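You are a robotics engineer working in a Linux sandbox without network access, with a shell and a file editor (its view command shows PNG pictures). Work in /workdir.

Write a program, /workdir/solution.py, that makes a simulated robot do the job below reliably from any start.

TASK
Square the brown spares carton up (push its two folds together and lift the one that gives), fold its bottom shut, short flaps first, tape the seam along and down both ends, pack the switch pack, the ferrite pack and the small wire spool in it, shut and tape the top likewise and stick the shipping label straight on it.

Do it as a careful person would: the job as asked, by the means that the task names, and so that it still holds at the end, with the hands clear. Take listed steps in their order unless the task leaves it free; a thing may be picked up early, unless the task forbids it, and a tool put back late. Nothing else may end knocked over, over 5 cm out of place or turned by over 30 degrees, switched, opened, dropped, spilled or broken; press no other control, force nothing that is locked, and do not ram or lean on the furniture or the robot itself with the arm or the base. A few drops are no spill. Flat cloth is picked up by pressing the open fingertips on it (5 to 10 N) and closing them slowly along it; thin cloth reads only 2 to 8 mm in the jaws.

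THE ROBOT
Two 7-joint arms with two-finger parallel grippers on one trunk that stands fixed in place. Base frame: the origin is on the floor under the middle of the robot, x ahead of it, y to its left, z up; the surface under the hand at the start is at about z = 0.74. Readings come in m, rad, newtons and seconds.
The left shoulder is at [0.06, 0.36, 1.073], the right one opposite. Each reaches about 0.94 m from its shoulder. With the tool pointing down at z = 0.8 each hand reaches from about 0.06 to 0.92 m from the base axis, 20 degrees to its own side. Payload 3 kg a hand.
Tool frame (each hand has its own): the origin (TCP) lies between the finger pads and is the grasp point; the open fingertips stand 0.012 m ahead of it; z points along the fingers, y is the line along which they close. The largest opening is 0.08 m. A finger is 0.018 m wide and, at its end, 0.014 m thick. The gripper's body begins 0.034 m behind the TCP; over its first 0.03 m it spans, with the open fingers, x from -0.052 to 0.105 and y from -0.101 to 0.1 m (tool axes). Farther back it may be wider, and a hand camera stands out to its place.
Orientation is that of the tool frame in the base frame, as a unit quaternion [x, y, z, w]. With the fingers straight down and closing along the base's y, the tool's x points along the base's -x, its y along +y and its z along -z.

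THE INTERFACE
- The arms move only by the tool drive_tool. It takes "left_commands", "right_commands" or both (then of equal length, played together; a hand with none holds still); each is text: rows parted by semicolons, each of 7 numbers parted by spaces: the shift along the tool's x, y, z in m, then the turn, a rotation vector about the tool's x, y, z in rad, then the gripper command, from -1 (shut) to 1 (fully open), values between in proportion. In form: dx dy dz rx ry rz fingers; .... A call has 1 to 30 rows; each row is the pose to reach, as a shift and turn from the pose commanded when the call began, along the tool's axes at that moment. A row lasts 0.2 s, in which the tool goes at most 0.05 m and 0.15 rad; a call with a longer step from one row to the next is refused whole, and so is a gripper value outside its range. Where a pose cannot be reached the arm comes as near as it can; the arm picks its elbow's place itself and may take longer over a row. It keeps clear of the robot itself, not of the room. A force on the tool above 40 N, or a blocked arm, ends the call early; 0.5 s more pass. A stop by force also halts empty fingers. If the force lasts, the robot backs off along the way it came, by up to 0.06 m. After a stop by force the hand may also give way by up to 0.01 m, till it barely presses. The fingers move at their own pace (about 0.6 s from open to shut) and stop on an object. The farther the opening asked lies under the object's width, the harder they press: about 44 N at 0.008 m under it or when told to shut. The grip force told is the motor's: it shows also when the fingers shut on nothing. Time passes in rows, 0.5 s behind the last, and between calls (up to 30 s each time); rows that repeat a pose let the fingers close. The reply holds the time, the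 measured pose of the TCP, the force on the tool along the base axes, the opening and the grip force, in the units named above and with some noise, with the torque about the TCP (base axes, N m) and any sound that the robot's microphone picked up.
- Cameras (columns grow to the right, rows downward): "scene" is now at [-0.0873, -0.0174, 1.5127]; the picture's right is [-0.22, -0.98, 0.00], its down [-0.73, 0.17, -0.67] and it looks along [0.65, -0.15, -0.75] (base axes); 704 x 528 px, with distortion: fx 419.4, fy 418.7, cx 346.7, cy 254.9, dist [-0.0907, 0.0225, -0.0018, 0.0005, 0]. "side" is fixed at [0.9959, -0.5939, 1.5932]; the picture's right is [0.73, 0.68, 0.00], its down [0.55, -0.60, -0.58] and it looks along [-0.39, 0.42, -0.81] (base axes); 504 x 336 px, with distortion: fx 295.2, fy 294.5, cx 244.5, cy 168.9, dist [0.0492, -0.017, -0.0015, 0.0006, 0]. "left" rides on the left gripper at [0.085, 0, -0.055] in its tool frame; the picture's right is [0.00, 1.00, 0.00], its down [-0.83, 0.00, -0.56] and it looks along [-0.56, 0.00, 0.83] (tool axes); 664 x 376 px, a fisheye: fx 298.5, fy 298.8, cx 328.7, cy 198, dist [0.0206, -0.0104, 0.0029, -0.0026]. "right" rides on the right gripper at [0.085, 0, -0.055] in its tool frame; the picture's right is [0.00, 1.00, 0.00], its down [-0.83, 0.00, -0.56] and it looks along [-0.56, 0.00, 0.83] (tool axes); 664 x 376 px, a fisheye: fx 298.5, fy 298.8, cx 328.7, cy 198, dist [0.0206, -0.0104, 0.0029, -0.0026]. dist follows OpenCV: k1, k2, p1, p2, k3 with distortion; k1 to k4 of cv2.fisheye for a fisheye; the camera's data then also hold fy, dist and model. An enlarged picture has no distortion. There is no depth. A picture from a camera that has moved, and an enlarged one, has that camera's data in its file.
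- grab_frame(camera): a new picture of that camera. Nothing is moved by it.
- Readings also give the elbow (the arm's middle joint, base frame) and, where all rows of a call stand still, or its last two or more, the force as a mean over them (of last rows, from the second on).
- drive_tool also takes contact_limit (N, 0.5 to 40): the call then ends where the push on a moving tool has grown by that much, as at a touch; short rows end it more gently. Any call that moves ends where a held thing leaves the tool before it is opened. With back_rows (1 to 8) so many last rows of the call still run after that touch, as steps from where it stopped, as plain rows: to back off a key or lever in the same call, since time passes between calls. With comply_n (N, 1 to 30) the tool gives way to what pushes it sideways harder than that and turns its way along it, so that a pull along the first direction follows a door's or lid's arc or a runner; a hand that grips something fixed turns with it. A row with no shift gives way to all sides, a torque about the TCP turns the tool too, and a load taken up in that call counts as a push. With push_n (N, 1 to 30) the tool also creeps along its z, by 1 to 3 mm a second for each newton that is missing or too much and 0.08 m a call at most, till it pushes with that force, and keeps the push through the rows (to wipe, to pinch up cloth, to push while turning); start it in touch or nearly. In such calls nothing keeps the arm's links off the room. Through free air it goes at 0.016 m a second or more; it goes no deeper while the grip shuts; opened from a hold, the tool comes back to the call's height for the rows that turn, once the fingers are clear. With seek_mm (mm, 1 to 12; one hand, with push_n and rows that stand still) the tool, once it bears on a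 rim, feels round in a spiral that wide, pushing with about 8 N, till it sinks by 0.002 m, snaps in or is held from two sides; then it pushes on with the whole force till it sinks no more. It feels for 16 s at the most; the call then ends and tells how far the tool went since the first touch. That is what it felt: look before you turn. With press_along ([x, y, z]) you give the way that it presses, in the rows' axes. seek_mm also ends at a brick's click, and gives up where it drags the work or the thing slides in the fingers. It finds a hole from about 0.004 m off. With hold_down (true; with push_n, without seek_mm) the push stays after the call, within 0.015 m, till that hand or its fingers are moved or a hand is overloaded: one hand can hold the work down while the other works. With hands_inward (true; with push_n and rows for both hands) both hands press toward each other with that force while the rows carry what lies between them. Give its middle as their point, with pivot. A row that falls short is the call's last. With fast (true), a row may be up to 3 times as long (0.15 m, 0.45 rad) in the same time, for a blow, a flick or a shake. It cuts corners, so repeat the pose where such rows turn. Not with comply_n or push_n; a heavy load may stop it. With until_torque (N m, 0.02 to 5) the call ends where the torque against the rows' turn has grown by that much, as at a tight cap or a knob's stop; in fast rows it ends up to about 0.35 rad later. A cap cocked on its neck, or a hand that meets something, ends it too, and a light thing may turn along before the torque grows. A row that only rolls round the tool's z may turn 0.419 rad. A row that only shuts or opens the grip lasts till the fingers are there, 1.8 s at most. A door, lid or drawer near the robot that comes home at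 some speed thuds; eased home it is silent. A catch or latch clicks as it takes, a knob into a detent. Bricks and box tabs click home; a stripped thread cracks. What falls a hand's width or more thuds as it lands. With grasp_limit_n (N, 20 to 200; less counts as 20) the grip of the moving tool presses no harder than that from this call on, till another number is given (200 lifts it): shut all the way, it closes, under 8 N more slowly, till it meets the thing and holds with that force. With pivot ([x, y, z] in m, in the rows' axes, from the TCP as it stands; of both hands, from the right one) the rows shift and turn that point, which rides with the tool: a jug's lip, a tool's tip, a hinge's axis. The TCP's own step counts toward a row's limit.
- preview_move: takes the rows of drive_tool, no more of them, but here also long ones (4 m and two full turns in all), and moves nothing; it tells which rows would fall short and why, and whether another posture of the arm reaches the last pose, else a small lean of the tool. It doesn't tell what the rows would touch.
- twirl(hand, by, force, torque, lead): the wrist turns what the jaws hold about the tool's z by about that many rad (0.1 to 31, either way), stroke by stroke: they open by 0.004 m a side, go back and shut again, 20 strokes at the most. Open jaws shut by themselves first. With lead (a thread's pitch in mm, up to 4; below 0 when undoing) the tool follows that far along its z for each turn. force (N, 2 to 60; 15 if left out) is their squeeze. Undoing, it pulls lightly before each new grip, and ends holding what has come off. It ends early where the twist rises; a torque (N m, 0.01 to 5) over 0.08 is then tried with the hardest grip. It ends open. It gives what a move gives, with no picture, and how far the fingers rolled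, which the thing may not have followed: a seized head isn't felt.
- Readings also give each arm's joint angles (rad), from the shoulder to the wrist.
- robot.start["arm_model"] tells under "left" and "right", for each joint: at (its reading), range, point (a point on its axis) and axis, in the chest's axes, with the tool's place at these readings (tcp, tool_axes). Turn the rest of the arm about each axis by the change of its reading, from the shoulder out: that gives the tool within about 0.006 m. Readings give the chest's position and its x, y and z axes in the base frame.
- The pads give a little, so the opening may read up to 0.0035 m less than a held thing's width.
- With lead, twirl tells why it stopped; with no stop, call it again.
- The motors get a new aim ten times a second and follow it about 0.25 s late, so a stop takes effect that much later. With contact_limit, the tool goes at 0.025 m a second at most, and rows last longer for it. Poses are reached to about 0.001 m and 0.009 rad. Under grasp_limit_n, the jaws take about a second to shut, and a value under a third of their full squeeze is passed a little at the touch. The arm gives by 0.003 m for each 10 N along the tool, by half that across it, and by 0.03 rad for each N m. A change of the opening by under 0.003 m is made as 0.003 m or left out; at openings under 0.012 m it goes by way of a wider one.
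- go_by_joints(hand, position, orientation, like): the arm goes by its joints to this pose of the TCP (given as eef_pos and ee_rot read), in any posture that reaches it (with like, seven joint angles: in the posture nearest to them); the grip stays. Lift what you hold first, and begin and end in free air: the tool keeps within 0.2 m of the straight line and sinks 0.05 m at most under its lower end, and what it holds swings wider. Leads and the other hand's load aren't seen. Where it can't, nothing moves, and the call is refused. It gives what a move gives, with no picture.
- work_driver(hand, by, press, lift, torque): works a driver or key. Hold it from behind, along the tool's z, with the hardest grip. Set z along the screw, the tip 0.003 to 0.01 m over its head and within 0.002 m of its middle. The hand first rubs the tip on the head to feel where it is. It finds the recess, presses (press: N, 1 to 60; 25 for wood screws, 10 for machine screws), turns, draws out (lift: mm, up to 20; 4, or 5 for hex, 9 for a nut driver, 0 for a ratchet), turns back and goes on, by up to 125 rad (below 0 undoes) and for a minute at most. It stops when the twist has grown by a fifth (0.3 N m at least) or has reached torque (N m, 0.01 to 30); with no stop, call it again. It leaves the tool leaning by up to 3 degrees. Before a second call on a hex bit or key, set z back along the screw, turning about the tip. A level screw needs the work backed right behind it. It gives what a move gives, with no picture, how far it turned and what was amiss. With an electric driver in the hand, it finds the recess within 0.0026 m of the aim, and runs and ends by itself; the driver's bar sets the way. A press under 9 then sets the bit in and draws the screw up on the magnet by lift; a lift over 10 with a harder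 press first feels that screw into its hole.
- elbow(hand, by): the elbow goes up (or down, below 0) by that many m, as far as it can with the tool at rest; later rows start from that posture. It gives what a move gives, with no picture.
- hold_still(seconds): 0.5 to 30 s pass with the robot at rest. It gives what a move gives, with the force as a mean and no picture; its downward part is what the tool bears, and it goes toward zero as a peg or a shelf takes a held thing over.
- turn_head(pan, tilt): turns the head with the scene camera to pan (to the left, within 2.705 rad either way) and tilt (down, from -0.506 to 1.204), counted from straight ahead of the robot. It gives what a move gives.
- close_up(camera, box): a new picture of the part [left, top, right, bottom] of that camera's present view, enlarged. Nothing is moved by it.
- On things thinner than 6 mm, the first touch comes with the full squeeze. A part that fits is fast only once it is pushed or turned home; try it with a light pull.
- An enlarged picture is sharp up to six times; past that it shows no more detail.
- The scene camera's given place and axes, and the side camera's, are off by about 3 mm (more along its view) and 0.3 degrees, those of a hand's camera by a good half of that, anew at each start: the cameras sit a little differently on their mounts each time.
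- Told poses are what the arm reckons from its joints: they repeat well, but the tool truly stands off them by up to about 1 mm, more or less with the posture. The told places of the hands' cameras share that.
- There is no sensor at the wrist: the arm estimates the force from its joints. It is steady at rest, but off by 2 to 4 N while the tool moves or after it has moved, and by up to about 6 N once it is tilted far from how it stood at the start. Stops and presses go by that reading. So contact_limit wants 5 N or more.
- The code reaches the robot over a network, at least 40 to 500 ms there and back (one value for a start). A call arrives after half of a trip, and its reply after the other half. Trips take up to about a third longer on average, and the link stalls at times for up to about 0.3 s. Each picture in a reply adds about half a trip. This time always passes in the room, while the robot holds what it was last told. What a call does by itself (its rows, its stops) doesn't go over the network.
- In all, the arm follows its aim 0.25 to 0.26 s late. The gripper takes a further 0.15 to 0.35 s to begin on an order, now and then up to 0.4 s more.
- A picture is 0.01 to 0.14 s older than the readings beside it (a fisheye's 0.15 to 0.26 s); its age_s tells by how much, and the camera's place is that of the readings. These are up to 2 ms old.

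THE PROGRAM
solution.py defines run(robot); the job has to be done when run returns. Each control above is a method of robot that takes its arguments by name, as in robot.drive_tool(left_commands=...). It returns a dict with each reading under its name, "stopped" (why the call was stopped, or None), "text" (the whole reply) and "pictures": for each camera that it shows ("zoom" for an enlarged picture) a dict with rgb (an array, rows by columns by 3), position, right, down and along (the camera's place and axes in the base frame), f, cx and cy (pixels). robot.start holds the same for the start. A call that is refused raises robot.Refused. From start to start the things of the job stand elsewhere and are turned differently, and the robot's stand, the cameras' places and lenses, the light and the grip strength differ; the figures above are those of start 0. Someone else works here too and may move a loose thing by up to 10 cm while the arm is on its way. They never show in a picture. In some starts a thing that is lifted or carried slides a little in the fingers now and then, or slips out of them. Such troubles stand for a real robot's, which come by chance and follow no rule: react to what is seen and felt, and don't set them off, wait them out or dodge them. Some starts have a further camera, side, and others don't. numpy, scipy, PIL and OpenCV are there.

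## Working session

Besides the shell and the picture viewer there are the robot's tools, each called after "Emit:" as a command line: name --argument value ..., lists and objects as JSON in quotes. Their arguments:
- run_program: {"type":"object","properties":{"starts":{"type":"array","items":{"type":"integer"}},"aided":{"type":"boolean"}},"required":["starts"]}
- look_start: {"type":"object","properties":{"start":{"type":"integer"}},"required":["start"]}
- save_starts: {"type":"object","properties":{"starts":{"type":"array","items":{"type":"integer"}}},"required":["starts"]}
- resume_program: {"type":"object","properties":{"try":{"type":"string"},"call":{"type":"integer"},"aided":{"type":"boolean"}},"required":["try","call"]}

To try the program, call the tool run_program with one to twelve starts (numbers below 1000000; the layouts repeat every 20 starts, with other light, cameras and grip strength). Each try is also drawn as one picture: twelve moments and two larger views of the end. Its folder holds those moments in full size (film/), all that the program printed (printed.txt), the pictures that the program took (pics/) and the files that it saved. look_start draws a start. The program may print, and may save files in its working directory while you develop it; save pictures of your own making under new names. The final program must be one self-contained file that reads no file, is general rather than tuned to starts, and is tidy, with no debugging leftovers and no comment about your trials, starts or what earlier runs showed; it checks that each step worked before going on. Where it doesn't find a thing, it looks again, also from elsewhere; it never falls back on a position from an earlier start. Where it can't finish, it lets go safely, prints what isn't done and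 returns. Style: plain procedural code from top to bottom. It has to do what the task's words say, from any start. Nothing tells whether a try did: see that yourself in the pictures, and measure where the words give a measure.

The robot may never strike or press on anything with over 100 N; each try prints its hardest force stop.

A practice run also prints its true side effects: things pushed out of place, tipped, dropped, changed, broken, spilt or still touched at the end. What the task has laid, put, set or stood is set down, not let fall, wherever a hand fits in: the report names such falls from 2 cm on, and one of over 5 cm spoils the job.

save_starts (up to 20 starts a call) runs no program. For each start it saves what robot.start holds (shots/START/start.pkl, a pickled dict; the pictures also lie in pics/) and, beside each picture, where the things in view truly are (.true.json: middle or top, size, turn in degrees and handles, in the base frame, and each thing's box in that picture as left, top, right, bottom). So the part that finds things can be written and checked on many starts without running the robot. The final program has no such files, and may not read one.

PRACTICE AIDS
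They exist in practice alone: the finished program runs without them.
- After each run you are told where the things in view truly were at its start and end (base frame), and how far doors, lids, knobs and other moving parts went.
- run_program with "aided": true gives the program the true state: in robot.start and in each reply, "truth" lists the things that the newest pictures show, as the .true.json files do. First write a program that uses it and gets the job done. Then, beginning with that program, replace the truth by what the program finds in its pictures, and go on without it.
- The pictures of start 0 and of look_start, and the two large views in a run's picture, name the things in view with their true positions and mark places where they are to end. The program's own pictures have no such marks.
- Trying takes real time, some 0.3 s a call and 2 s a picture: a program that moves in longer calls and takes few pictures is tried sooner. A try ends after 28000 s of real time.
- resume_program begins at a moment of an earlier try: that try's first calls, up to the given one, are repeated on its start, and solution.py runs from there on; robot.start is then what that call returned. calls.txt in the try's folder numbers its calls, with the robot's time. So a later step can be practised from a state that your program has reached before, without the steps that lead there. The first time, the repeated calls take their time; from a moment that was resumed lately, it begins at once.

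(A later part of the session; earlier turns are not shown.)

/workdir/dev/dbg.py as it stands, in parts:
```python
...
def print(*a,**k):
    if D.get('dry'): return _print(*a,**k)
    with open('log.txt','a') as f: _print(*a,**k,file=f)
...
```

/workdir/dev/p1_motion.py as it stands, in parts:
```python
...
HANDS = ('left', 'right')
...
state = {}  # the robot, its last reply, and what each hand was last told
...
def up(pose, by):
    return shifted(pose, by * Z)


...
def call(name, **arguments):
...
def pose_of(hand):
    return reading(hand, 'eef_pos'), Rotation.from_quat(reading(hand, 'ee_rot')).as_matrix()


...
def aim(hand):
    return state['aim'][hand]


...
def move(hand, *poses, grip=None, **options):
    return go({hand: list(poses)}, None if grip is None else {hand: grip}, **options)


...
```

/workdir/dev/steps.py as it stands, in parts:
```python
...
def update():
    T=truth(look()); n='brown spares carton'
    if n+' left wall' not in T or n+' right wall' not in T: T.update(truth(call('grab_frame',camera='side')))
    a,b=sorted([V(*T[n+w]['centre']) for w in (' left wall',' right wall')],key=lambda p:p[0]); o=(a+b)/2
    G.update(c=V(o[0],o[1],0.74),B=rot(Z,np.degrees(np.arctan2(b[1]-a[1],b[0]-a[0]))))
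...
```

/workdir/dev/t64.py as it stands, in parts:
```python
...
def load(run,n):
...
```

View /workdir/runs/110_start249/film.png

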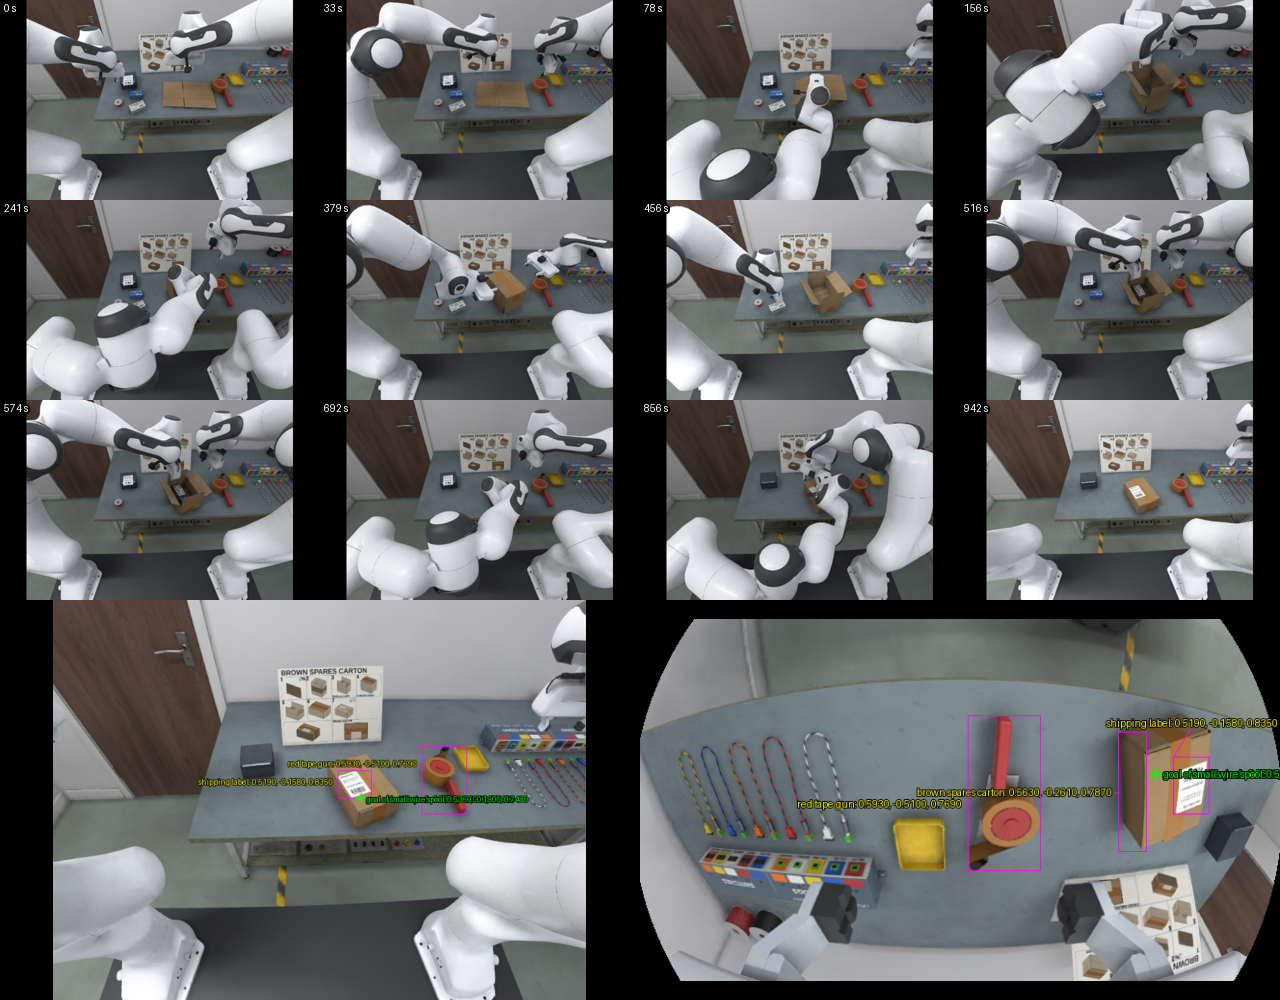

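View /workdir/pics/v1.png

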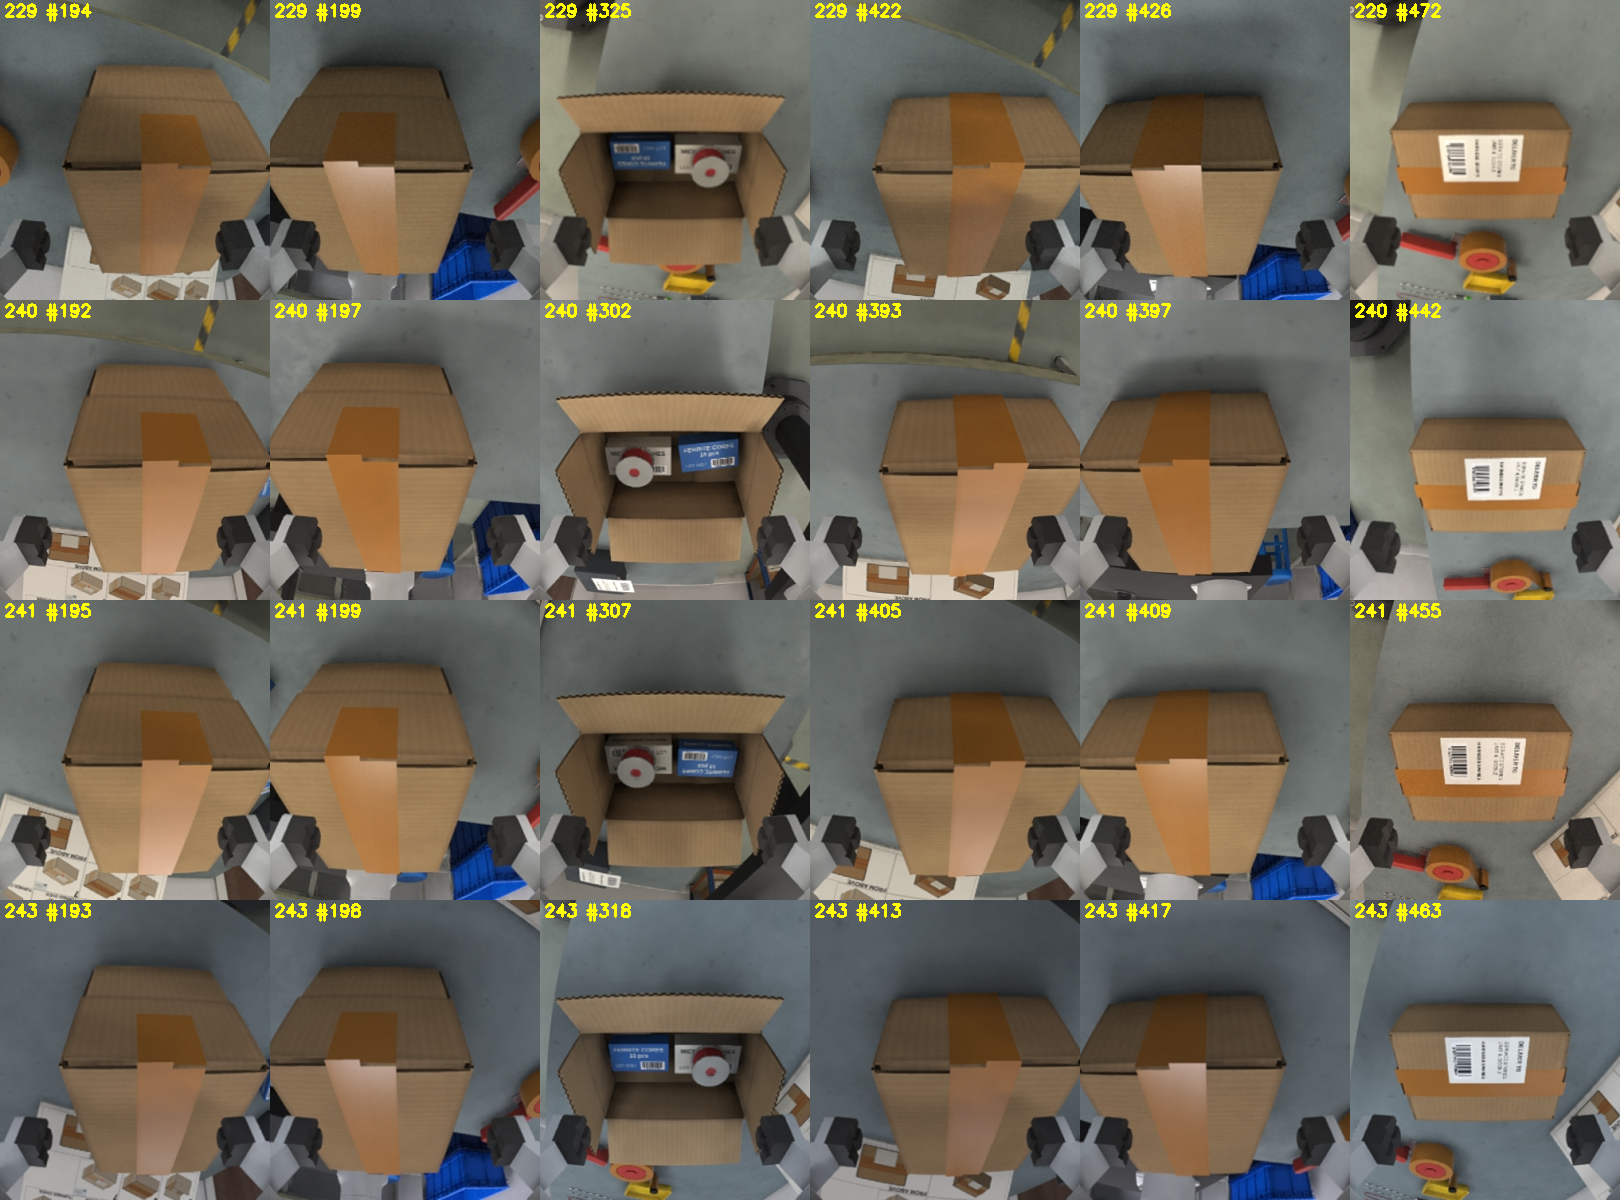

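View /workdir/pics/v2.png

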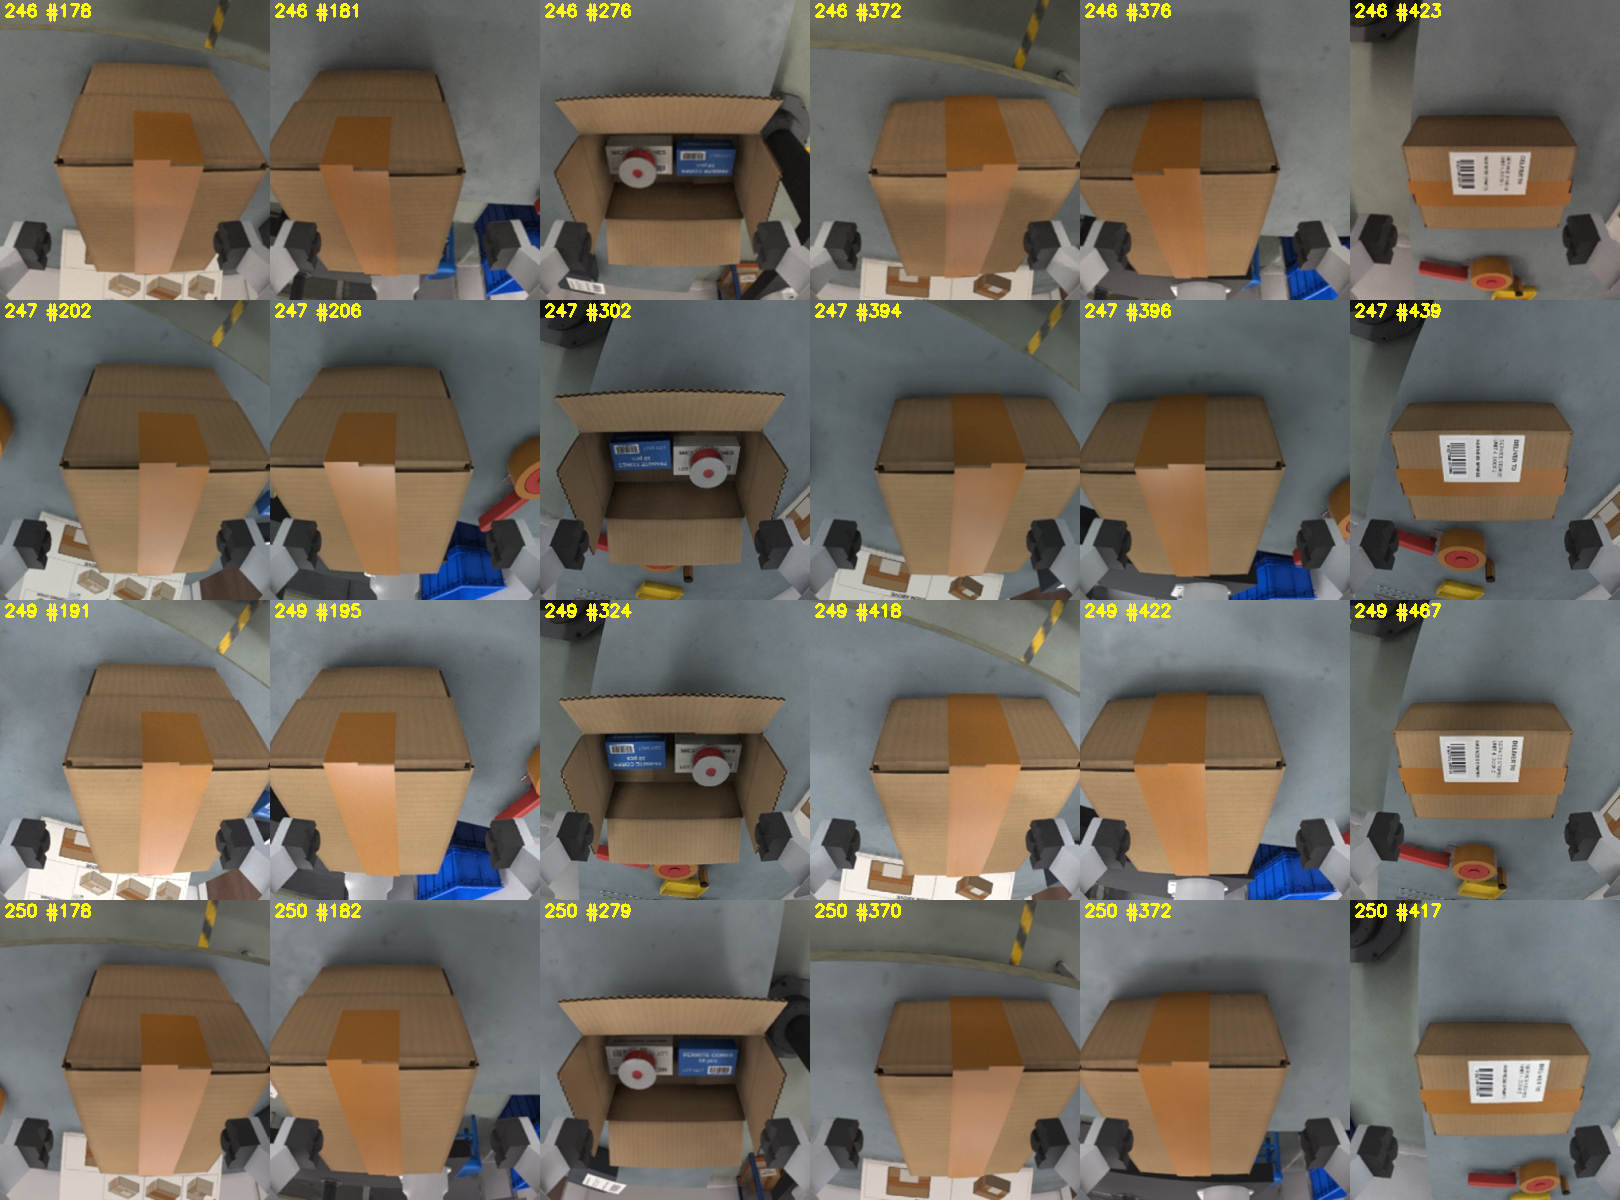

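View /workdir/pics/v3.png

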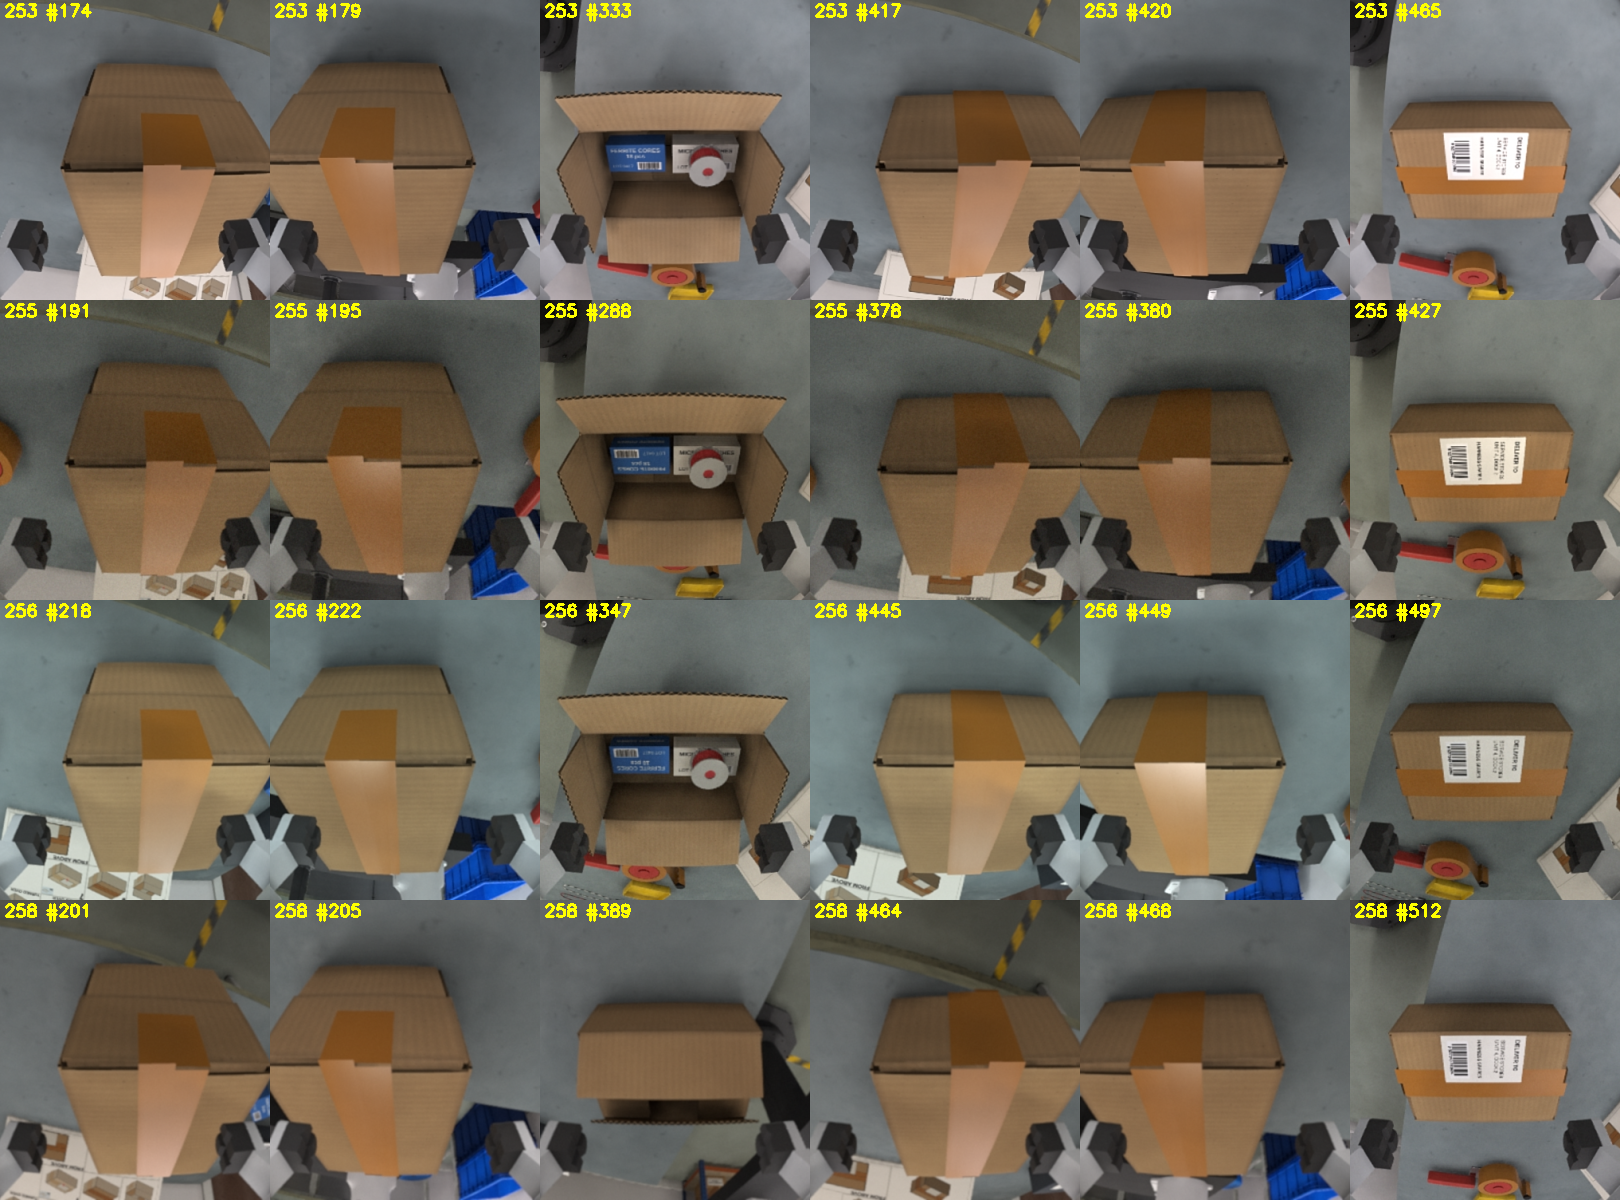

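```bash
cd /workdir; grep -n 'contact_limit' solution.py | cut -c1-150; cat > dev/x70.py <<'E'

def show(tag):
    r=state['reply']; T=[t for t in call('grab_frame',camera='left').get('truth',[]) if t['name'] in('switch pack','ferrite pack')]
    print(tag,'t=%.1f'%r['clock'],'z=%.4f'%r['left_eef_pos'][2],'w=%.4f'%r['left_width'],'grip',r['left_grip_force'],'F',r['left_ft_force'],[(t['name'][0],t['centre'],t.get('tilt')) for t in T])
def run(robot):
    state.update(robot=robot,reply=robot.start,heard='',held={},shunned=[],grip={'left':-1,'right':1})
    state['aim']={h:pose_of(h) for h in HANDS}
    show('start')
    try:
        move('left',up(aim('left'),0.02),step=0.01); show('2cm')
        call('hold_still',seconds=4); show('held')
        for i in range(5):
            move('left',up(aim('left'),0.025),step=0.01); show('up')
    except Exception as e:
        print(e); show('after')
E
cat dev/p1_motion.py dev/x70.py > solution.py
```

```text
146:            if reply['stopped'] and 'contact_limit' in options and 'left the tool' not in reply['stopped']:
198:    move(hand, pose, step=0.0016, contact_limit=12)
843:    check(move(hand, up(pose, -0.012), step=0.0008, contact_limit=5)['stopped'], 'there is nothing under the fingers')
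895:        if not go(together(beside, 0), step=0.0025, contact_limit=10)['stopped']:
947:    move('left', up(standing, -0.015), contact_limit=5)
1167:    move('right', up(home, -0.001), contact_limit=8)
1470:    move(hand, poses[5], contact_limit=12)
1581:            move(hand, source, contact_limit=8)
```

Emit:
resume_program --try "110_start253" --call 212 --aided true

```text
start 253: the program ran to its end; ended at 466 s after 15 calls; force stops 0; side effects: order ferrite pack is still touched; picture: runs/111_start253/film.png
truly, at the start (base frame, m): brown spares carton middle [0.628, -0.036, 0.742], turned -95.0 degrees; switch pack middle [0.533, 0.183, 0.757], turned -74.0 degrees; brown spares carton inside top [0.589, -0.033, 0.818], turned -95.0 degrees; ferrite pack middle [0.643, 0.172, 0.756], turned 21.0 degrees; small wire spool middle [0.529, 0.293, 0.756], turned 83.0 degrees; shipping label middle [0.741, 0.252, 0.815], turned -84.0 degrees; brown spares carton back wall middle [0.615, -0.185, 0.751], turned to 178.0 degrees (shut 90.0, open 0.0); brown spares carton back bottom flap middle [0.532, -0.178, 0.751], turned to 0.0 degrees (shut 90.0, open 0.0); brown spares carton back top flap middle [0.699, -0.193, 0.751], turned to 0.0 degrees (shut 90.0, open 0.0); brown spares carton front bottom flap middle [0.545, -0.029, 0.742], turned to 0.0 degrees (shut 90.0, open 0.0); brown spares carton front top flap middle [0.712, -0.044, 0.742], turned to 0.0 degrees (shut 90.0, open 0.0); brown spares carton left wall middle [0.632, -0.001, 0.748], turned to 2.0 degrees (shut 90.0, open 0.0); brown spares carton left bottom flap middle [0.552, 0.006, 0.748], turned to 0.0 degrees (shut 90.0, open 0.0); brown spares carton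 left top flap middle [0.711, -0.008, 0.748], turned to 0.0 degrees (shut 90.0, open 0.0); red tape gun middle [0.633, -0.455, 0.769], turned -6.0 degrees; label feeder middle [0.774, 0.255, 0.777], turned -84.0 degrees
truly, at the end (base frame, m): brown spares carton middle [0.619, -0.178, 0.787], turned -168.0 degrees; switch pack middle [0.652, -0.095, 0.764], turned 11.0 degrees; brown spares carton inside top [0.603, -0.103, 0.748], turned -168.0 degrees; ferrite pack middle [0.642, 0.172, 0.897], turned 22.0 degrees; small wire spool middle [0.529, 0.293, 0.756], turned 83.0 degrees; shipping label middle [0.741, 0.252, 0.815], turned -84.0 degrees; brown spares carton back top flap middle [0.576, 0.001, 0.856], turned to -52.5 degrees (shut 90.0, open 0.0); label feeder middle [0.774, 0.255, 0.777], turned -84.0 degrees; brown spares carton back wall middle [0.582, -0.029, 0.787], turned to 92.5 degrees (shut 90.0, open 0.0); brown spares carton left top flap middle [0.711, -0.081, 0.867], turned to -1.3 degrees (shut 90.0, open 0.0); brown spares carton left wall middle [0.71, -0.081, 0.787], turned to 87.5 degrees (shut 90.0, open 0.0); brown spares carton back bottom flap middle [0.589, -0.066, 0.742], turned to 90.2 degrees (shut 90.0, open 0.0); brown spares carton left bottom flap middle [0.673, -0.09, 0.746], turned to 89.9 degrees (shut 90.0, open 0.0); brown spares carton right top flap middle [0.491, -0.126, 0.867], turned to 1.2 degrees (shut 90.0, open 0.0); brown spares carton right bottom flap middle [0.528, -0.117, 0.746], turned to 89.9 degrees (shut 90.0, open 0.0); brown spares carton right wall middle [0.491, -0.126, 0.787], turned to 87.5 degrees (shut 90.0, open 0.0)
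truly, parts that move: brown spares carton back wall turns from 90 (shut) to 0 (open) degrees: 178 at the start, 45 to 178 on the way, 92.5 at the end; brown spares carton back bottom flap turns from 90 (shut) to 0 (open) degrees: 0 at the start, -105.4 to 90.3 on the way, 90.2 at the end; brown spares carton back top flap turns from 90 (shut) to 0 (open) degrees: 0 at the start, -103.2 to 4.5 on the way, -52.5 at the end; brown spares carton front bottom flap turns from 90 (shut) to 0 (open) degrees: 0 at the start, -103.1 to 90.3 on the way, 90.2 at the end; brown spares carton front top flap turns from 90 (shut) to 0 (open) degrees: 0 at the start, -105.8 to 2.9 on the way, -54 at the end; brown spares carton left wall turns from 90 (shut) to 0 (open) degrees: 2 at the start, 2 to 135 on the way, 87.5 at the end; brown spares carton left bottom flap turns from 90 (shut) to 0 (open) degrees: 0 at the start, 0 to 90.1 on the way, 89.9 at the end; brown spares carton left top flap turns from 90 (shut) to 0 (open) degrees: 0 at the start, -2 to 0 on the way, -1.3 at the end
start t=448.5 z=0.7742 w=0.0493 grip 20.3 F [1.3, 1.4, 1.1] [('s', [0.652, -0.095, 0.764], 0), ('f', [0.642, 0.173, 0.756], 0)]
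2cm t=450.3 z=0.7940 w=0.0493 grip 20.0 F [3.3, 0.9, -3.1] [('s', [0.652, -0.095, 0.764], 0), ('f', [0.643, 0.172, 0.776], 0)]
held t=455.3 z=0.7940 w=0.0493 grip 20.1 F [3.4, 0.7, -2.8] [('s', [0.652, -0.095, 0.764], 0), ('f', [0.642, 0.172, 0.775], 0)]
up t=457.3 z=0.8189 w=0.0493 grip 20.4 F [1.7, -0.2, -3.6] [('s', [0.652, -0.095, 0.764], 0), ('f', [0.642, 0.172, 0.8], 0)]
up t=459.3 z=0.8441 w=0.0493 grip 20.1 F [2.2, 1.3, -6.7] [('s', [0.652, -0.095, 0.764], 0), ('f', [0.642, 0.172, 0.823], 0)]
up t=461.3 z=0.8686 w=0.0493 grip 20.0 F [2.9, 1.8, -5.2] [('s', [0.652, -0.095, 0.764], 0), ('f', [0.642, 0.172, 0.848], 0)]
up t=463.2 z=0.8938 w=0.0493 grip 20.1 F [0.1, 1.5, -4.9] [('s', [0.652, -0.095, 0.764], 0), ('f', [0.642, 0.172, 0.872], 1)]
up t=465.2 z=0.9188 w=0.0493 grip 20.4 F [0.3, 1.3, -3.5] [('s', [0.652, -0.095, 0.764], 0), ('f', [0.642, 0.172, 0.898], 0)]
```

```bash
cd /workdir && cat > dev/x70.py <<'E'

def show(tag):
    r=state['reply']; T=[t for t in call('grab_frame',camera='left').get('truth',[]) if t['name'] in('ferrite pack',)]
    print(tag,'t=%.1f'%r['clock'],'z=%.4f'%r['left_eef_pos'][2],'w=%.4f'%r['left_width'],[('below %.1f'%(1000*(r['left_eef_pos'][2]-t['centre'][2])),t.get('tilt')) for t in T])
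def run(robot):
    state.update(robot=robot,reply=robot.start,heard='',held={},shunned=[],grip={'left':-1,'right':1})
    state['aim']={h:pose_of(h) for h in HANDS}
    try:
        move('left',up(aim('left'),0.02),step=0.01)
        for step in (0.02,0.02,0.03,0.03,0.045,0.045,0.045):
            move('left',up(aim('left'),0.14),step=step); show('up %g'%step)
            move('left',up(aim('left'),-0.14),step=step); show('down')
    except Exception as e:
        print(e); show('after')
E
cat dev/p1_motion.py dev/x70.py > solution.py
```

```text
(no output)
```

Emit:
resume_program --try "110_start253" --call 212 --aided true

```text
start 253: the program ran to its end; ended at 483 s after 29 calls; force stops 0; side effects: order ferrite pack is still touched; picture: runs/112_start253/film.png
truly, at the start (base frame, m): brown spares carton middle [0.628, -0.036, 0.742], turned -95.0 degrees; switch pack middle [0.533, 0.183, 0.757], turned -74.0 degrees; brown spares carton inside top [0.589, -0.033, 0.818], turned -95.0 degrees; ferrite pack middle [0.643, 0.172, 0.756], turned 21.0 degrees; small wire spool middle [0.529, 0.293, 0.756], turned 83.0 degrees; shipping label middle [0.741, 0.252, 0.815], turned -84.0 degrees; brown spares carton back wall middle [0.615, -0.185, 0.751], turned to 178.0 degrees (shut 90.0, open 0.0); brown spares carton back bottom flap middle [0.532, -0.178, 0.751], turned to 0.0 degrees (shut 90.0, open 0.0); brown spares carton back top flap middle [0.699, -0.193, 0.751], turned to 0.0 degrees (shut 90.0, open 0.0); brown spares carton front bottom flap middle [0.545, -0.029, 0.742], turned to 0.0 degrees (shut 90.0, open 0.0); brown spares carton front top flap middle [0.712, -0.044, 0.742], turned to 0.0 degrees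 (shut 90.0, open 0.0); brown spares carton left wall middle [0.632, -0.001, 0.748], turned to 2.0 degrees (shut 90.0, open 0.0); brown spares carton left bottom flap middle [0.552, 0.006, 0.748], turned to 0.0 degrees (shut 90.0, open 0.0); brown spares carton left top flap middle [0.711, -0.008, 0.748], turned to 0.0 degrees (shut 90.0, open 0.0); red tape gun middle [0.633, -0.455, 0.769], turned -6.0 degrees; label feeder middle [0.774, 0.255, 0.777], turned -84.0 degrees
truly, at the end (base frame, m): brown spares carton middle [0.619, -0.178, 0.787], turned -168.0 degrees; switch pack middle [0.652, -0.095, 0.764], turned 11.0 degrees; ferrite pack middle [0.643, 0.173, 0.776], turned 22.0 degrees; small wire spool middle [0.529, 0.293, 0.756], turned 83.0 degrees; shipping label middle [0.741, 0.252, 0.815], turned -84.0 degrees; label feeder middle [0.774, 0.255, 0.777], turned -84.0 degrees; brown spares carton back top flap middle [0.576, 0.001, 0.856], turned to -52.5 degrees (shut 90.0, open 0.0); brown spares carton back wall middle [0.582, -0.029, 0.787], turned to 92.5 degrees (shut 90.0, open 0.0); brown spares carton back bottom flap middle [0.589, -0.066, 0.742], turned to 90.2 degrees (shut 90.0, open 0.0); brown spares carton left wall middle [0.71, -0.081, 0.787], turned to 87.5 degrees (shut 90.0, open 0.0); brown spares carton left bottom flap middle [0.673, -0.09, 0.746], turned to 89.9 degrees (shut 90.0, open 0.0); brown spares carton left top flap middle [0.711, -0.081, 0.867], turned to -1.3 degrees (shut 90.0, open 0.0); brown spares carton front bottom flap middle [0.611, -0.141, 0.742], turned to 90.2 degrees (shut 90.0, open 0.0); brown spares carton right wall middle [0.491, -0.126, 0.787], turned to 87.5 degrees (shut 90.0, open 0.0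); brown spares carton right top flap middle [0.491, -0.126, 0.867], turned to 1.2 degrees (shut 90.0, open 0.0); carton leaflet middle [0.986, 0.012, 0.873], turned -98.0 degrees
truly, parts that move: brown spares carton back wall turns from 90 (shut) to 0 (open) degrees: 178 at the start, 92.5 to 178 on the way, 92.5 at the end; brown spares carton back bottom flap turns from 90 (shut) to 0 (open) degrees: 0 at the start, 0 to 90.2 on the way, 90.2 at the end; brown spares carton back top flap turns from 90 (shut) to 0 (open) degrees: 0 at the start, -52.5 to 0 on the way, -52.5 at the end; brown spares carton front bottom flap turns from 90 (shut) to 0 (open) degrees: 0 at the start, 0 to 90.2 on the way, 90.2 at the end; brown spares carton front top flap turns from 90 (shut) to 0 (open) degrees: 0 at the start, -54 to 0 on the way, -54 at the end; brown spares carton left wall turns from 90 (shut) to 0 (open) degrees: 2 at the start, 2 to 87.5 on the way, 87.5 at the end; brown spares carton left bottom flap turns from 90 (shut) to 0 (open) degrees: 0 at the start, 0 to 89.9 on the way, 89.9 at the end; brown spares carton left top flap turns from 90 (shut) to 0 (open) degrees: 0 at the start, -1.3 to 0 on the way, -1.3 at the end
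up 0.02 t=452.5 z=0.9334 w=0.0493 [('below 18.4', 0)]
down t=455.3 z=0.7938 w=0.0493 [('below 18.8', 0)]
up 0.02 t=458.1 z=0.9341 w=0.0493 [('below 19.1', 0)]
down t=460.9 z=0.7940 w=0.0493 [('below 19.0', 0)]
up 0.03 t=463.2 z=0.9338 w=0.0493 [('below 18.8', 0)]
down t=465.6 z=0.7935 w=0.0493 [('below 18.5', 0)]
up 0.03 t=468.0 z=0.9342 w=0.0493 [('below 19.2', 0)]
down t=470.4 z=0.7943 w=0.0493 [('below 19.3', 0)]
up 0.045 t=472.4 z=0.9334 w=0.0493 [('below 18.4', 0)]
down t=474.4 z=0.7936 w=0.0493 [('below 18.6', 0)]
up 0.045 t=476.4 z=0.9336 w=0.0493 [('below 18.6', 0)]
down t=478.4 z=0.7938 w=0.0493 [('below 18.8', 0)]
up 0.045 t=480.4 z=0.9336 w=0.0493 [('below 18.6', 0)]
down t=482.3 z=0.7937 w=0.0493 [('below 18.7', 0)]
```

```bash
cd /workdir; for s in 229 249; do echo -n "$s: "; awk '$1+0==$1 && $1<=34 {printf "%s:%s(%.1f) ", $1,substr($4,1,2),$2-p} {p=$2}' runs/110_start$s/calls.txt; echo; done; sed -n '875,908p' dev/old/v110/solution.py; sed -n '982,1002p' dev/old/v110/solution.py; cp dev/old/v110/solution.py solution.py
```

```text
229: 1:gr(0.1) 2:gr(0.4) 3:dr(5.2) 4:gr(0.1) 5:gr(0.3) 6:gr(0.3) 7:dr(2.7) 8:go(2.1) 9:dr(2.2) 10:dr(2.6) 11:dr(3.9) 12:dr(1.4) 13:dr(2.9) 14:dr(1.7) 15:dr(5.1) 16:gr(0.2) 17:gr(0.3) 18:gr(0.3) 19:dr(3.6) 20:gr(0.2) 21:gr(0.3) 22:gr(0.3) 23:dr(1.5) 24:dr(5.8) 25:dr(2.1) 26:dr(6.8) 27:dr(4.1) 28:dr(1.6) 29:dr(2.1) 30:dr(1.9) 31:gr(0.2) 32:gr(0.2) 33:gr(0.3) 34:dr(2.0) 
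249: 1:gr(0.1) 2:gr(0.4) 3:dr(5.6) 4:gr(0.2) 5:gr(0.3) 6:gr(0.3) 7:dr(2.8) 8:go(2.9) 9:dr(2.0) 10:dr(2.7) 11:dr(3.2) 12:dr(1.5) 13:dr(3.0) 14:dr(1.7) 15:dr(6.0) 16:gr(0.2) 17:gr(0.3) 18:gr(0.4) 19:dr(3.7) 20:gr(0.2) 21:gr(0.3) 22:gr(0.3) 23:dr(1.6) 24:dr(6.0) 25:dr(2.2) 26:dr(6.7) 27:dr(4.1) 28:dr(1.7) 29:dr(2.3) 30:dr(2.0) 31:gr(0.2) 32:gr(0.4) 33:gr(0.3) 34:dr(2.3) 
def push_folds():
    """Pushes the flat carton's two folds together and lifts the right one, which gives."""
    def edge(hand, y, z, degrees):
        axes = lean(SIDE[hand] * Y, degrees)
        return placed((vec(along, y, z) - axes @ vec(-0.0088, 0, 0.012), axes))

    def beside(hand, height):
        return edge(hand, 0.121, 0.004 + height, 6) if hand == 'left' else edge(hand, -0.271, 0.008 + height, 4)

    def at(hand, angle):
        s, c = sincos(angle)
        if hand == 'left':
            return edge(hand, 0.101 + np.interp(angle, [12, 40], [0, 0.007]) + max(0, 0.034 - 0.068 * c / max(s, 0.1)), 0.004, 6)
        return edge(hand, -0.101 - 0.15 * c - np.interp(angle, [12, 40], [0, 0.006]), 0.003 + 0.15 * s, 4)

    along = 0
    bring(joined(together(beside, 0.06, 0), together(at, 2, 45, 93)), {'left': -1, 'right': -1})
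    check(see_lying(2, from_above=False) < 0.012, 'the carton has been moved')
    for along in (0, 0.03, -0.03):
        go(together(beside, 0.06), step=0.02)
        if not go(together(beside, 0), step=0.0025, contact_limit=10)['stopped']:
            break
        go({hand: [up(aim(hand), 0.02)] for hand in HANDS})
    else:
        raise RuntimeError('the fingers have no room beside the folds')
    go(together(at, 2), step=0.004)
    box['top'] = 0.15
    easing = together(lambda hand, angle: at(hand, max(angle, 73) if hand == 'left' else angle), *range(88, 54, -5))
    play(joined(together(at, *np.arange(3, 31, 1.5), *range(33, 94, 3)), easing))
    move('right', shifted(aim('right'), box['axes'] @ vec(0, -0.05, 0)), step=0.02)
    go({'left': [up(aim('left'), 0.2)], 'right': [up(aim('right'), 0.15)]})
    see_lying(36, 2)
    check(box['shear'] > 20, 'the carton has not opened')

def set_up():
    if state['again']:
        guess = box_values()[:3]
        find('carton', [(LYING, np.r_[guess, shear]) for shear in (2, 36)]
             + [(STANDING, np.r_[guess, shear, [0] * 4]) for shear in (42, 90)], 0.24, range(-90, 91, 10))
        put_box(room['carton'])
    if lies['carton'] is LYING:
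        see_lying(box['shear'])
        if box['shear'] < 20:
            make_room()
            push_folds()
        stand_up()
    else:
        see_standing(doubt=(10, 5, 5, 15, 15), flaps=room['carton'][4:])
        off = np.linalg.norm(box['foot'] - room['station']['foot']) + np.linalg.norm(box['axes'] - room['station']['axes']) / 5
        if off > 0.06:
            stand_up()
    see_standing(doubt=(10, 5, 5, 8, 8))
    square_up()
```

```bash
cd /workdir && python3 - <<'E'
import sys,glob,os,json,numpy as np
for s in (229,249):
    run='runs/110_start%d/'%s
    calls=[l.split() for l in open(run+'calls.txt') if l[0].isdigit()]
    g=[int(c[0]) for c in calls if c[3]=='grab_frame']
    fs=sorted((f for f in glob.glob(run+'pics/*.json') if not os.path.basename(f).startswith('000_')),key=lambda f:int(os.path.basename(f).split('_')[0]))
    out=[]
    for i in range(len(fs)-1):
        if 'left' in fs[i] and 'right' in fs[i+1] and g[i+1]==g[i]+1:
            a,b=(np.array(json.load(open(f))['position']) for f in fs[i:i+2]); m=(a+b)/2
            out.append('%d:(%.3f,%.3f)'%(g[i],m[0],m[1]))
    print(s,' '.join(out))
E
for s in 229 249; do echo -n "$s: "; awk '$1+0==$1 && $1>=34 && $1<=62 {printf "%s:%s(%.1f) ", $1,substr($4,1,2),$2-p} {p=$2}' runs/110_start$s/calls.txt; echo; done; sed -n '1156,1174p' solution.py; sed -n '938,951p' solution.py
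```

```text
229 4:(0.563,-0.251) 16:(0.570,-0.253) 20:(0.572,-0.209) 31:(0.571,-0.210) 49:(0.527,-0.247) 63:(0.528,-0.248) 71:(0.529,-0.248) 84:(0.529,-0.250) 182:(0.532,-0.247) 190:(0.531,-0.245) 212:(0.530,-0.246) 239:(0.530,-0.246) 263:(0.530,-0.246) 286:(0.530,-0.246) 299:(0.530,-0.246) 403:(0.534,-0.246) 406:(0.534,-0.246) 423:(0.536,-0.246) 426:(0.536,-0.246)
249 4:(0.571,-0.242) 16:(0.568,-0.251) 20:(0.579,-0.207) 31:(0.579,-0.206) 49:(0.532,-0.241) 63:(0.536,-0.240) 71:(0.536,-0.239) 82:(0.533,-0.238) 179:(0.533,-0.209) 187:(0.533,-0.206) 214:(0.532,-0.205) 235:(0.531,-0.205) 264:(0.531,-0.203) 285:(0.531,-0.204) 296:(0.532,-0.203) 399:(0.533,-0.189) 402:(0.532,-0.189) 419:(0.533,-0.188) 422:(0.533,-0.188)
229: 34:dr(2.0) 35:go(2.1) 36:dr(2.6) 37:go(2.3) 38:dr(3.2) 39:dr(1.7) 40:dr(1.7) 41:dr(1.7) 42:dr(2.5) 43:dr(5.6) 44:dr(1.7) 45:dr(1.6) 46:dr(1.7) 47:dr(1.8) 48:dr(4.8) 49:gr(0.2) 50:gr(0.2) 51:gr(0.3) 52:dr(3.7) 53:go(2.3) 54:go(4.4) 55:dr(3.5) 56:dr(2.4) 57:dr(1.9) 58:dr(4.6) 59:dr(2.9) 60:dr(1.4) 61:dr(1.7) 62:dr(4.4) 
249: 34:dr(2.3) 35:go(2.2) 36:dr(2.8) 37:go(2.1) 38:dr(3.3) 39:dr(1.8) 40:dr(1.7) 41:dr(1.6) 42:dr(2.5) 43:dr(5.8) 44:dr(1.7) 45:dr(1.6) 46:dr(1.8) 47:dr(1.9) 48:dr(4.8) 49:gr(0.2) 50:gr(0.4) 51:gr(0.5) 52:dr(3.8) 53:go(2.3) 54:go(4.5) 55:dr(3.5) 56:dr(2.6) 57:dr(1.9) 58:dr(4.4) 59:dr(2.9) 60:dr(1.5) 61:dr(1.8) 62:dr(4.4) 
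def put_gun_back():
    """Draws the gun clear of the carton and lays it where it was first taken."""
    if abs(aim('right')[1][2, 2]) < 0.7:
        u, height = roller_place()
        if height < 0.05:
            out = shifted(aim('right'), box['axes'][:, 0] * np.sign(u) * max(0, END + 0.012 - abs(u)) * (height < 0.005))
            move('right', out, up(out, 0.05 - height), step=0.015, slack=0.1)
        move('right', gun_at(0.55 - box['foot'][0], box['top'] - box['rim'] + 0.06, 0, -0.12), step=0.04, slack=0.1)
    home = gun_flat('gun home')
    move('right', up(home, 0.2), up(home, 0.12), step=0.04)
    move('right', up(home, 0.02), step=0.012)
    move('right', up(home, -0.001), contact_limit=8)
    release('right', 0.1)
    move('right', up(home, 0.12))
    room['tape gun'], lies['tape gun'] = room['gun home'], FLAT_GUN
    see_near('tape gun', 'right')
    check(gun_is_home(), 'the tape gun does not lie as it lay')
    del room['gun home']

    *taking, standing = way(*easiest(way, [(0,), (15,), (30,)]))['left']
    bring({'left': taking + [standing]}, {'left': 0.5})
    move('left', taking[1])
    move('left', taking[2], step=0.02)
    take_hold('left', 'carton', 0.0015, 0.007)
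    box['top'] = HIGH_RIM + FLAP
    move('left', taking[3], step=0.012)
    move('left', *taking[4:], step=0.03)
    move('left', up(standing, 0.012), step=0.02)
    move('left', up(standing, -0.015), contact_limit=5)
    release('left', 0.3)
    move('left', up(standing, 0.07), step=0.02)
    box.update(room['station'], shear=min(shear + 5, 90))
```

```bash
cd /workdir && cat > solution.py <<'E'
def run(robot):
    print([l for l in robot.start.get('text','').split('\n') if 'stop' in l or 'heard' in l])
E
awk '$1+0==$1 && $1>=138 && $1<=166 {printf "%s:%s(%.1f) ", $1,substr($4,1,2),$2-p} {p=$2}' runs/110_start249/calls.txt; echo; awk '$1+0==$1 && $1>=372 && $1<=400 {printf "%s:%s(%.1f) ", $1,substr($4,1,2),$2-p} {p=$2}' runs/110_start249/calls.txt; echo
```

```text
138:dr(1.3) 139:dr(1.6) 140:dr(1.5) 141:dr(1.3) 142:dr(1.3) 143:dr(2.0) 144:dr(1.8) 145:dr(1.7) 146:dr(1.7) 147:gr(0.2) 148:dr(2.5) 149:dr(2.7) 150:dr(4.3) 151:dr(3.0) 152:dr(1.6) 153:dr(1.4) 154:dr(1.7) 155:gr(0.3) 156:dr(1.7) 157:dr(3.0) 158:dr(2.7) 159:gr(0.3) 160:dr(2.1) 161:go(4.7) 162:dr(2.9) 163:gr(0.2) 164:dr(3.0) 165:go(2.1) 166:dr(4.6) 
372:dr(2.3) 373:go(2.3) 374:dr(2.5) 375:gr(0.2) 376:dr(2.4) 377:go(4.0) 378:dr(3.1) 379:gr(0.2) 380:dr(3.1) 381:go(1.9) 382:dr(3.3) 383:gr(0.2) 384:dr(2.2) 385:dr(1.7) 386:dr(2.9) 387:dr(2.7) 388:dr(4.0) 389:dr(1.5) 390:dr(4.0) 391:dr(2.7) 392:dr(1.8) 393:dr(2.3) 394:dr(1.5) 395:dr(2.8) 396:dr(1.7) 397:dr(2.2) 398:dr(3.4) 399:gr(0.2) 400:gr(0.4) 
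```

Emit:
resume_program --try "110_start249" --call 180 --aided true

```text
start 249: the program ran to its end; ended at 417 s after 0 calls; force stops 0; side effects: none; picture: runs/113_start249/film.png
truly, at the start (base frame, m): brown spares carton middle [0.581, -0.181, 0.742], turned -95.0 degrees; switch pack middle [0.464, 0.105, 0.757], turned -64.0 degrees; brown spares carton inside top [0.541, -0.178, 0.818], turned -95.0 degrees; ferrite pack middle [0.576, 0.117, 0.756], turned -87.0 degrees; small wire spool middle [0.499, 0.235, 0.756], turned 98.0 degrees; shipping label middle [0.664, 0.177, 0.815], turned -84.0 degrees; brown spares carton left bottom flap middle [0.505, -0.139, 0.748], turned to 0.0 degrees (shut 90.0, open 0.0); brown spares carton front bottom flap middle [0.497, -0.173, 0.742], turned to 0.0 degrees (shut 90.0, open 0.0); brown spares carton left wall middle [0.584, -0.146, 0.748], turned to 2.0 degrees (shut 90.0, open 0.0); label feeder middle [0.697, 0.18, 0.777], turned -84.0 degrees; brown spares carton back bottom flap middle [0.483, -0.323, 0.751], turned to 0.0 degrees (shut 90.0, open 0.0); brown spares carton left top flap middle [0.664, -0.154, 0.748], turned to 0.0 degrees (shut 90.0, open 0.0); brown spares carton front top flap middle [0.664, -0.189, 0.742], turned to 0.0 degrees (shut 90.0, open 0.0); brown spares carton back wall middle [0.567, -0.331, 0.751], turned to 178.0 degrees (shut 90.0, open 0.0); brown spares carton right bottom flap middle [0.484, -0.358, 0.744], turned to -0.0 degrees (shut 90.0, open 0.0); brown spares carton back top flap middle [0.65, -0.338, 0.751], turned to 0.0 degrees (shut 90.0, open 0.0)
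truly, at the end (base frame, m): brown spares carton middle [0.559, -0.281, 0.787], turned -162.0 degrees; switch pack middle [0.464, 0.105, 0.757], turned -64.0 degrees; brown spares carton inside top [0.536, -0.208, 0.748], turned -162.0 degrees; ferrite pack middle [0.576, 0.117, 0.756], turned -87.0 degrees; small wire spool middle [0.499, 0.235, 0.756], turned 98.0 degrees; shipping label middle [0.664, 0.177, 0.815], turned -84.0 degrees; brown spares carton front top flap middle [0.559, -0.28, 0.871], turned to 0.9 degrees (shut 90.0, open 0.0); brown spares carton back top flap middle [0.51, -0.136, 0.871], turned to 0.7 degrees (shut 90.0, open 0.0); brown spares carton right top flap middle [0.428, -0.242, 0.867], turned to 1.2 degrees (shut 90.0, open 0.0); brown spares carton left top flap middle [0.642, -0.174, 0.867], turned to -1.2 degrees (shut 90.0, open 0.0); brown spares carton back wall middle [0.51, -0.135, 0.787], turned to 91.1 degrees (shut 90.0, open 0.0); brown spares carton right wall middle [0.428, -0.242, 0.787], turned to 88.9 degrees (shut 90.0, open 0.0); brown spares carton left wall middle [0.641, -0.174, 0.787], turned to 88.9 degrees (shut 90.0, open 0.0); brown spares carton front bottom flap middle [0.547, -0.244, 0.742], turned to 90.2 degrees (shut 90.0, open 0.0); brown spares carton back bottom flap middle [0.521, -0.171, 0.742], turned to 90.2 degrees (shut 90.0, open 0.0); brown spares carton right bottom flap middle [0.464, -0.23, 0.746], turned to 89.9 degrees (shut 90.0, open 0.0)
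truly, parts that move: brown spares carton left bottom flap turns from 90 (shut) to 0 (open) degrees: 0 at the start, -0.1 to 91.5 on the way, 89.9 at the end; brown spares carton front bottom flap turns from 90 (shut) to 0 (open) degrees: 0 at the start, -104.5 to 90.3 on the way, 90.2 at the end; brown spares carton left wall turns from 90 (shut) to 0 (open) degrees: 2 at the start, 2 to 135 on the way, 88.9 at the end; brown spares carton back bottom flap turns from 90 (shut) to 0 (open) degrees: 0 at the start, -102.2 to 90.3 on the way, 90.2 at the end; brown spares carton left top flap turns from 90 (shut) to 0 (open) degrees: 0 at the start, -2 to 0 on the way, -1.2 at the end; brown spares carton front top flap turns from 90 (shut) to 0 (open) degrees: 0 at the start, -2.9 to 2.5 on the way, 0.9 at the end; brown spares carton back wall turns from 90 (shut) to 0 (open) degrees: 178 at the start, 45 to 178 on the way, 91.1 at the end; brown spares carton right bottom flap turns from 90 (shut) to 0 (open) degrees: -0 at the start, -0 to 91.6 on the way, 89.9 at the end
[]
```

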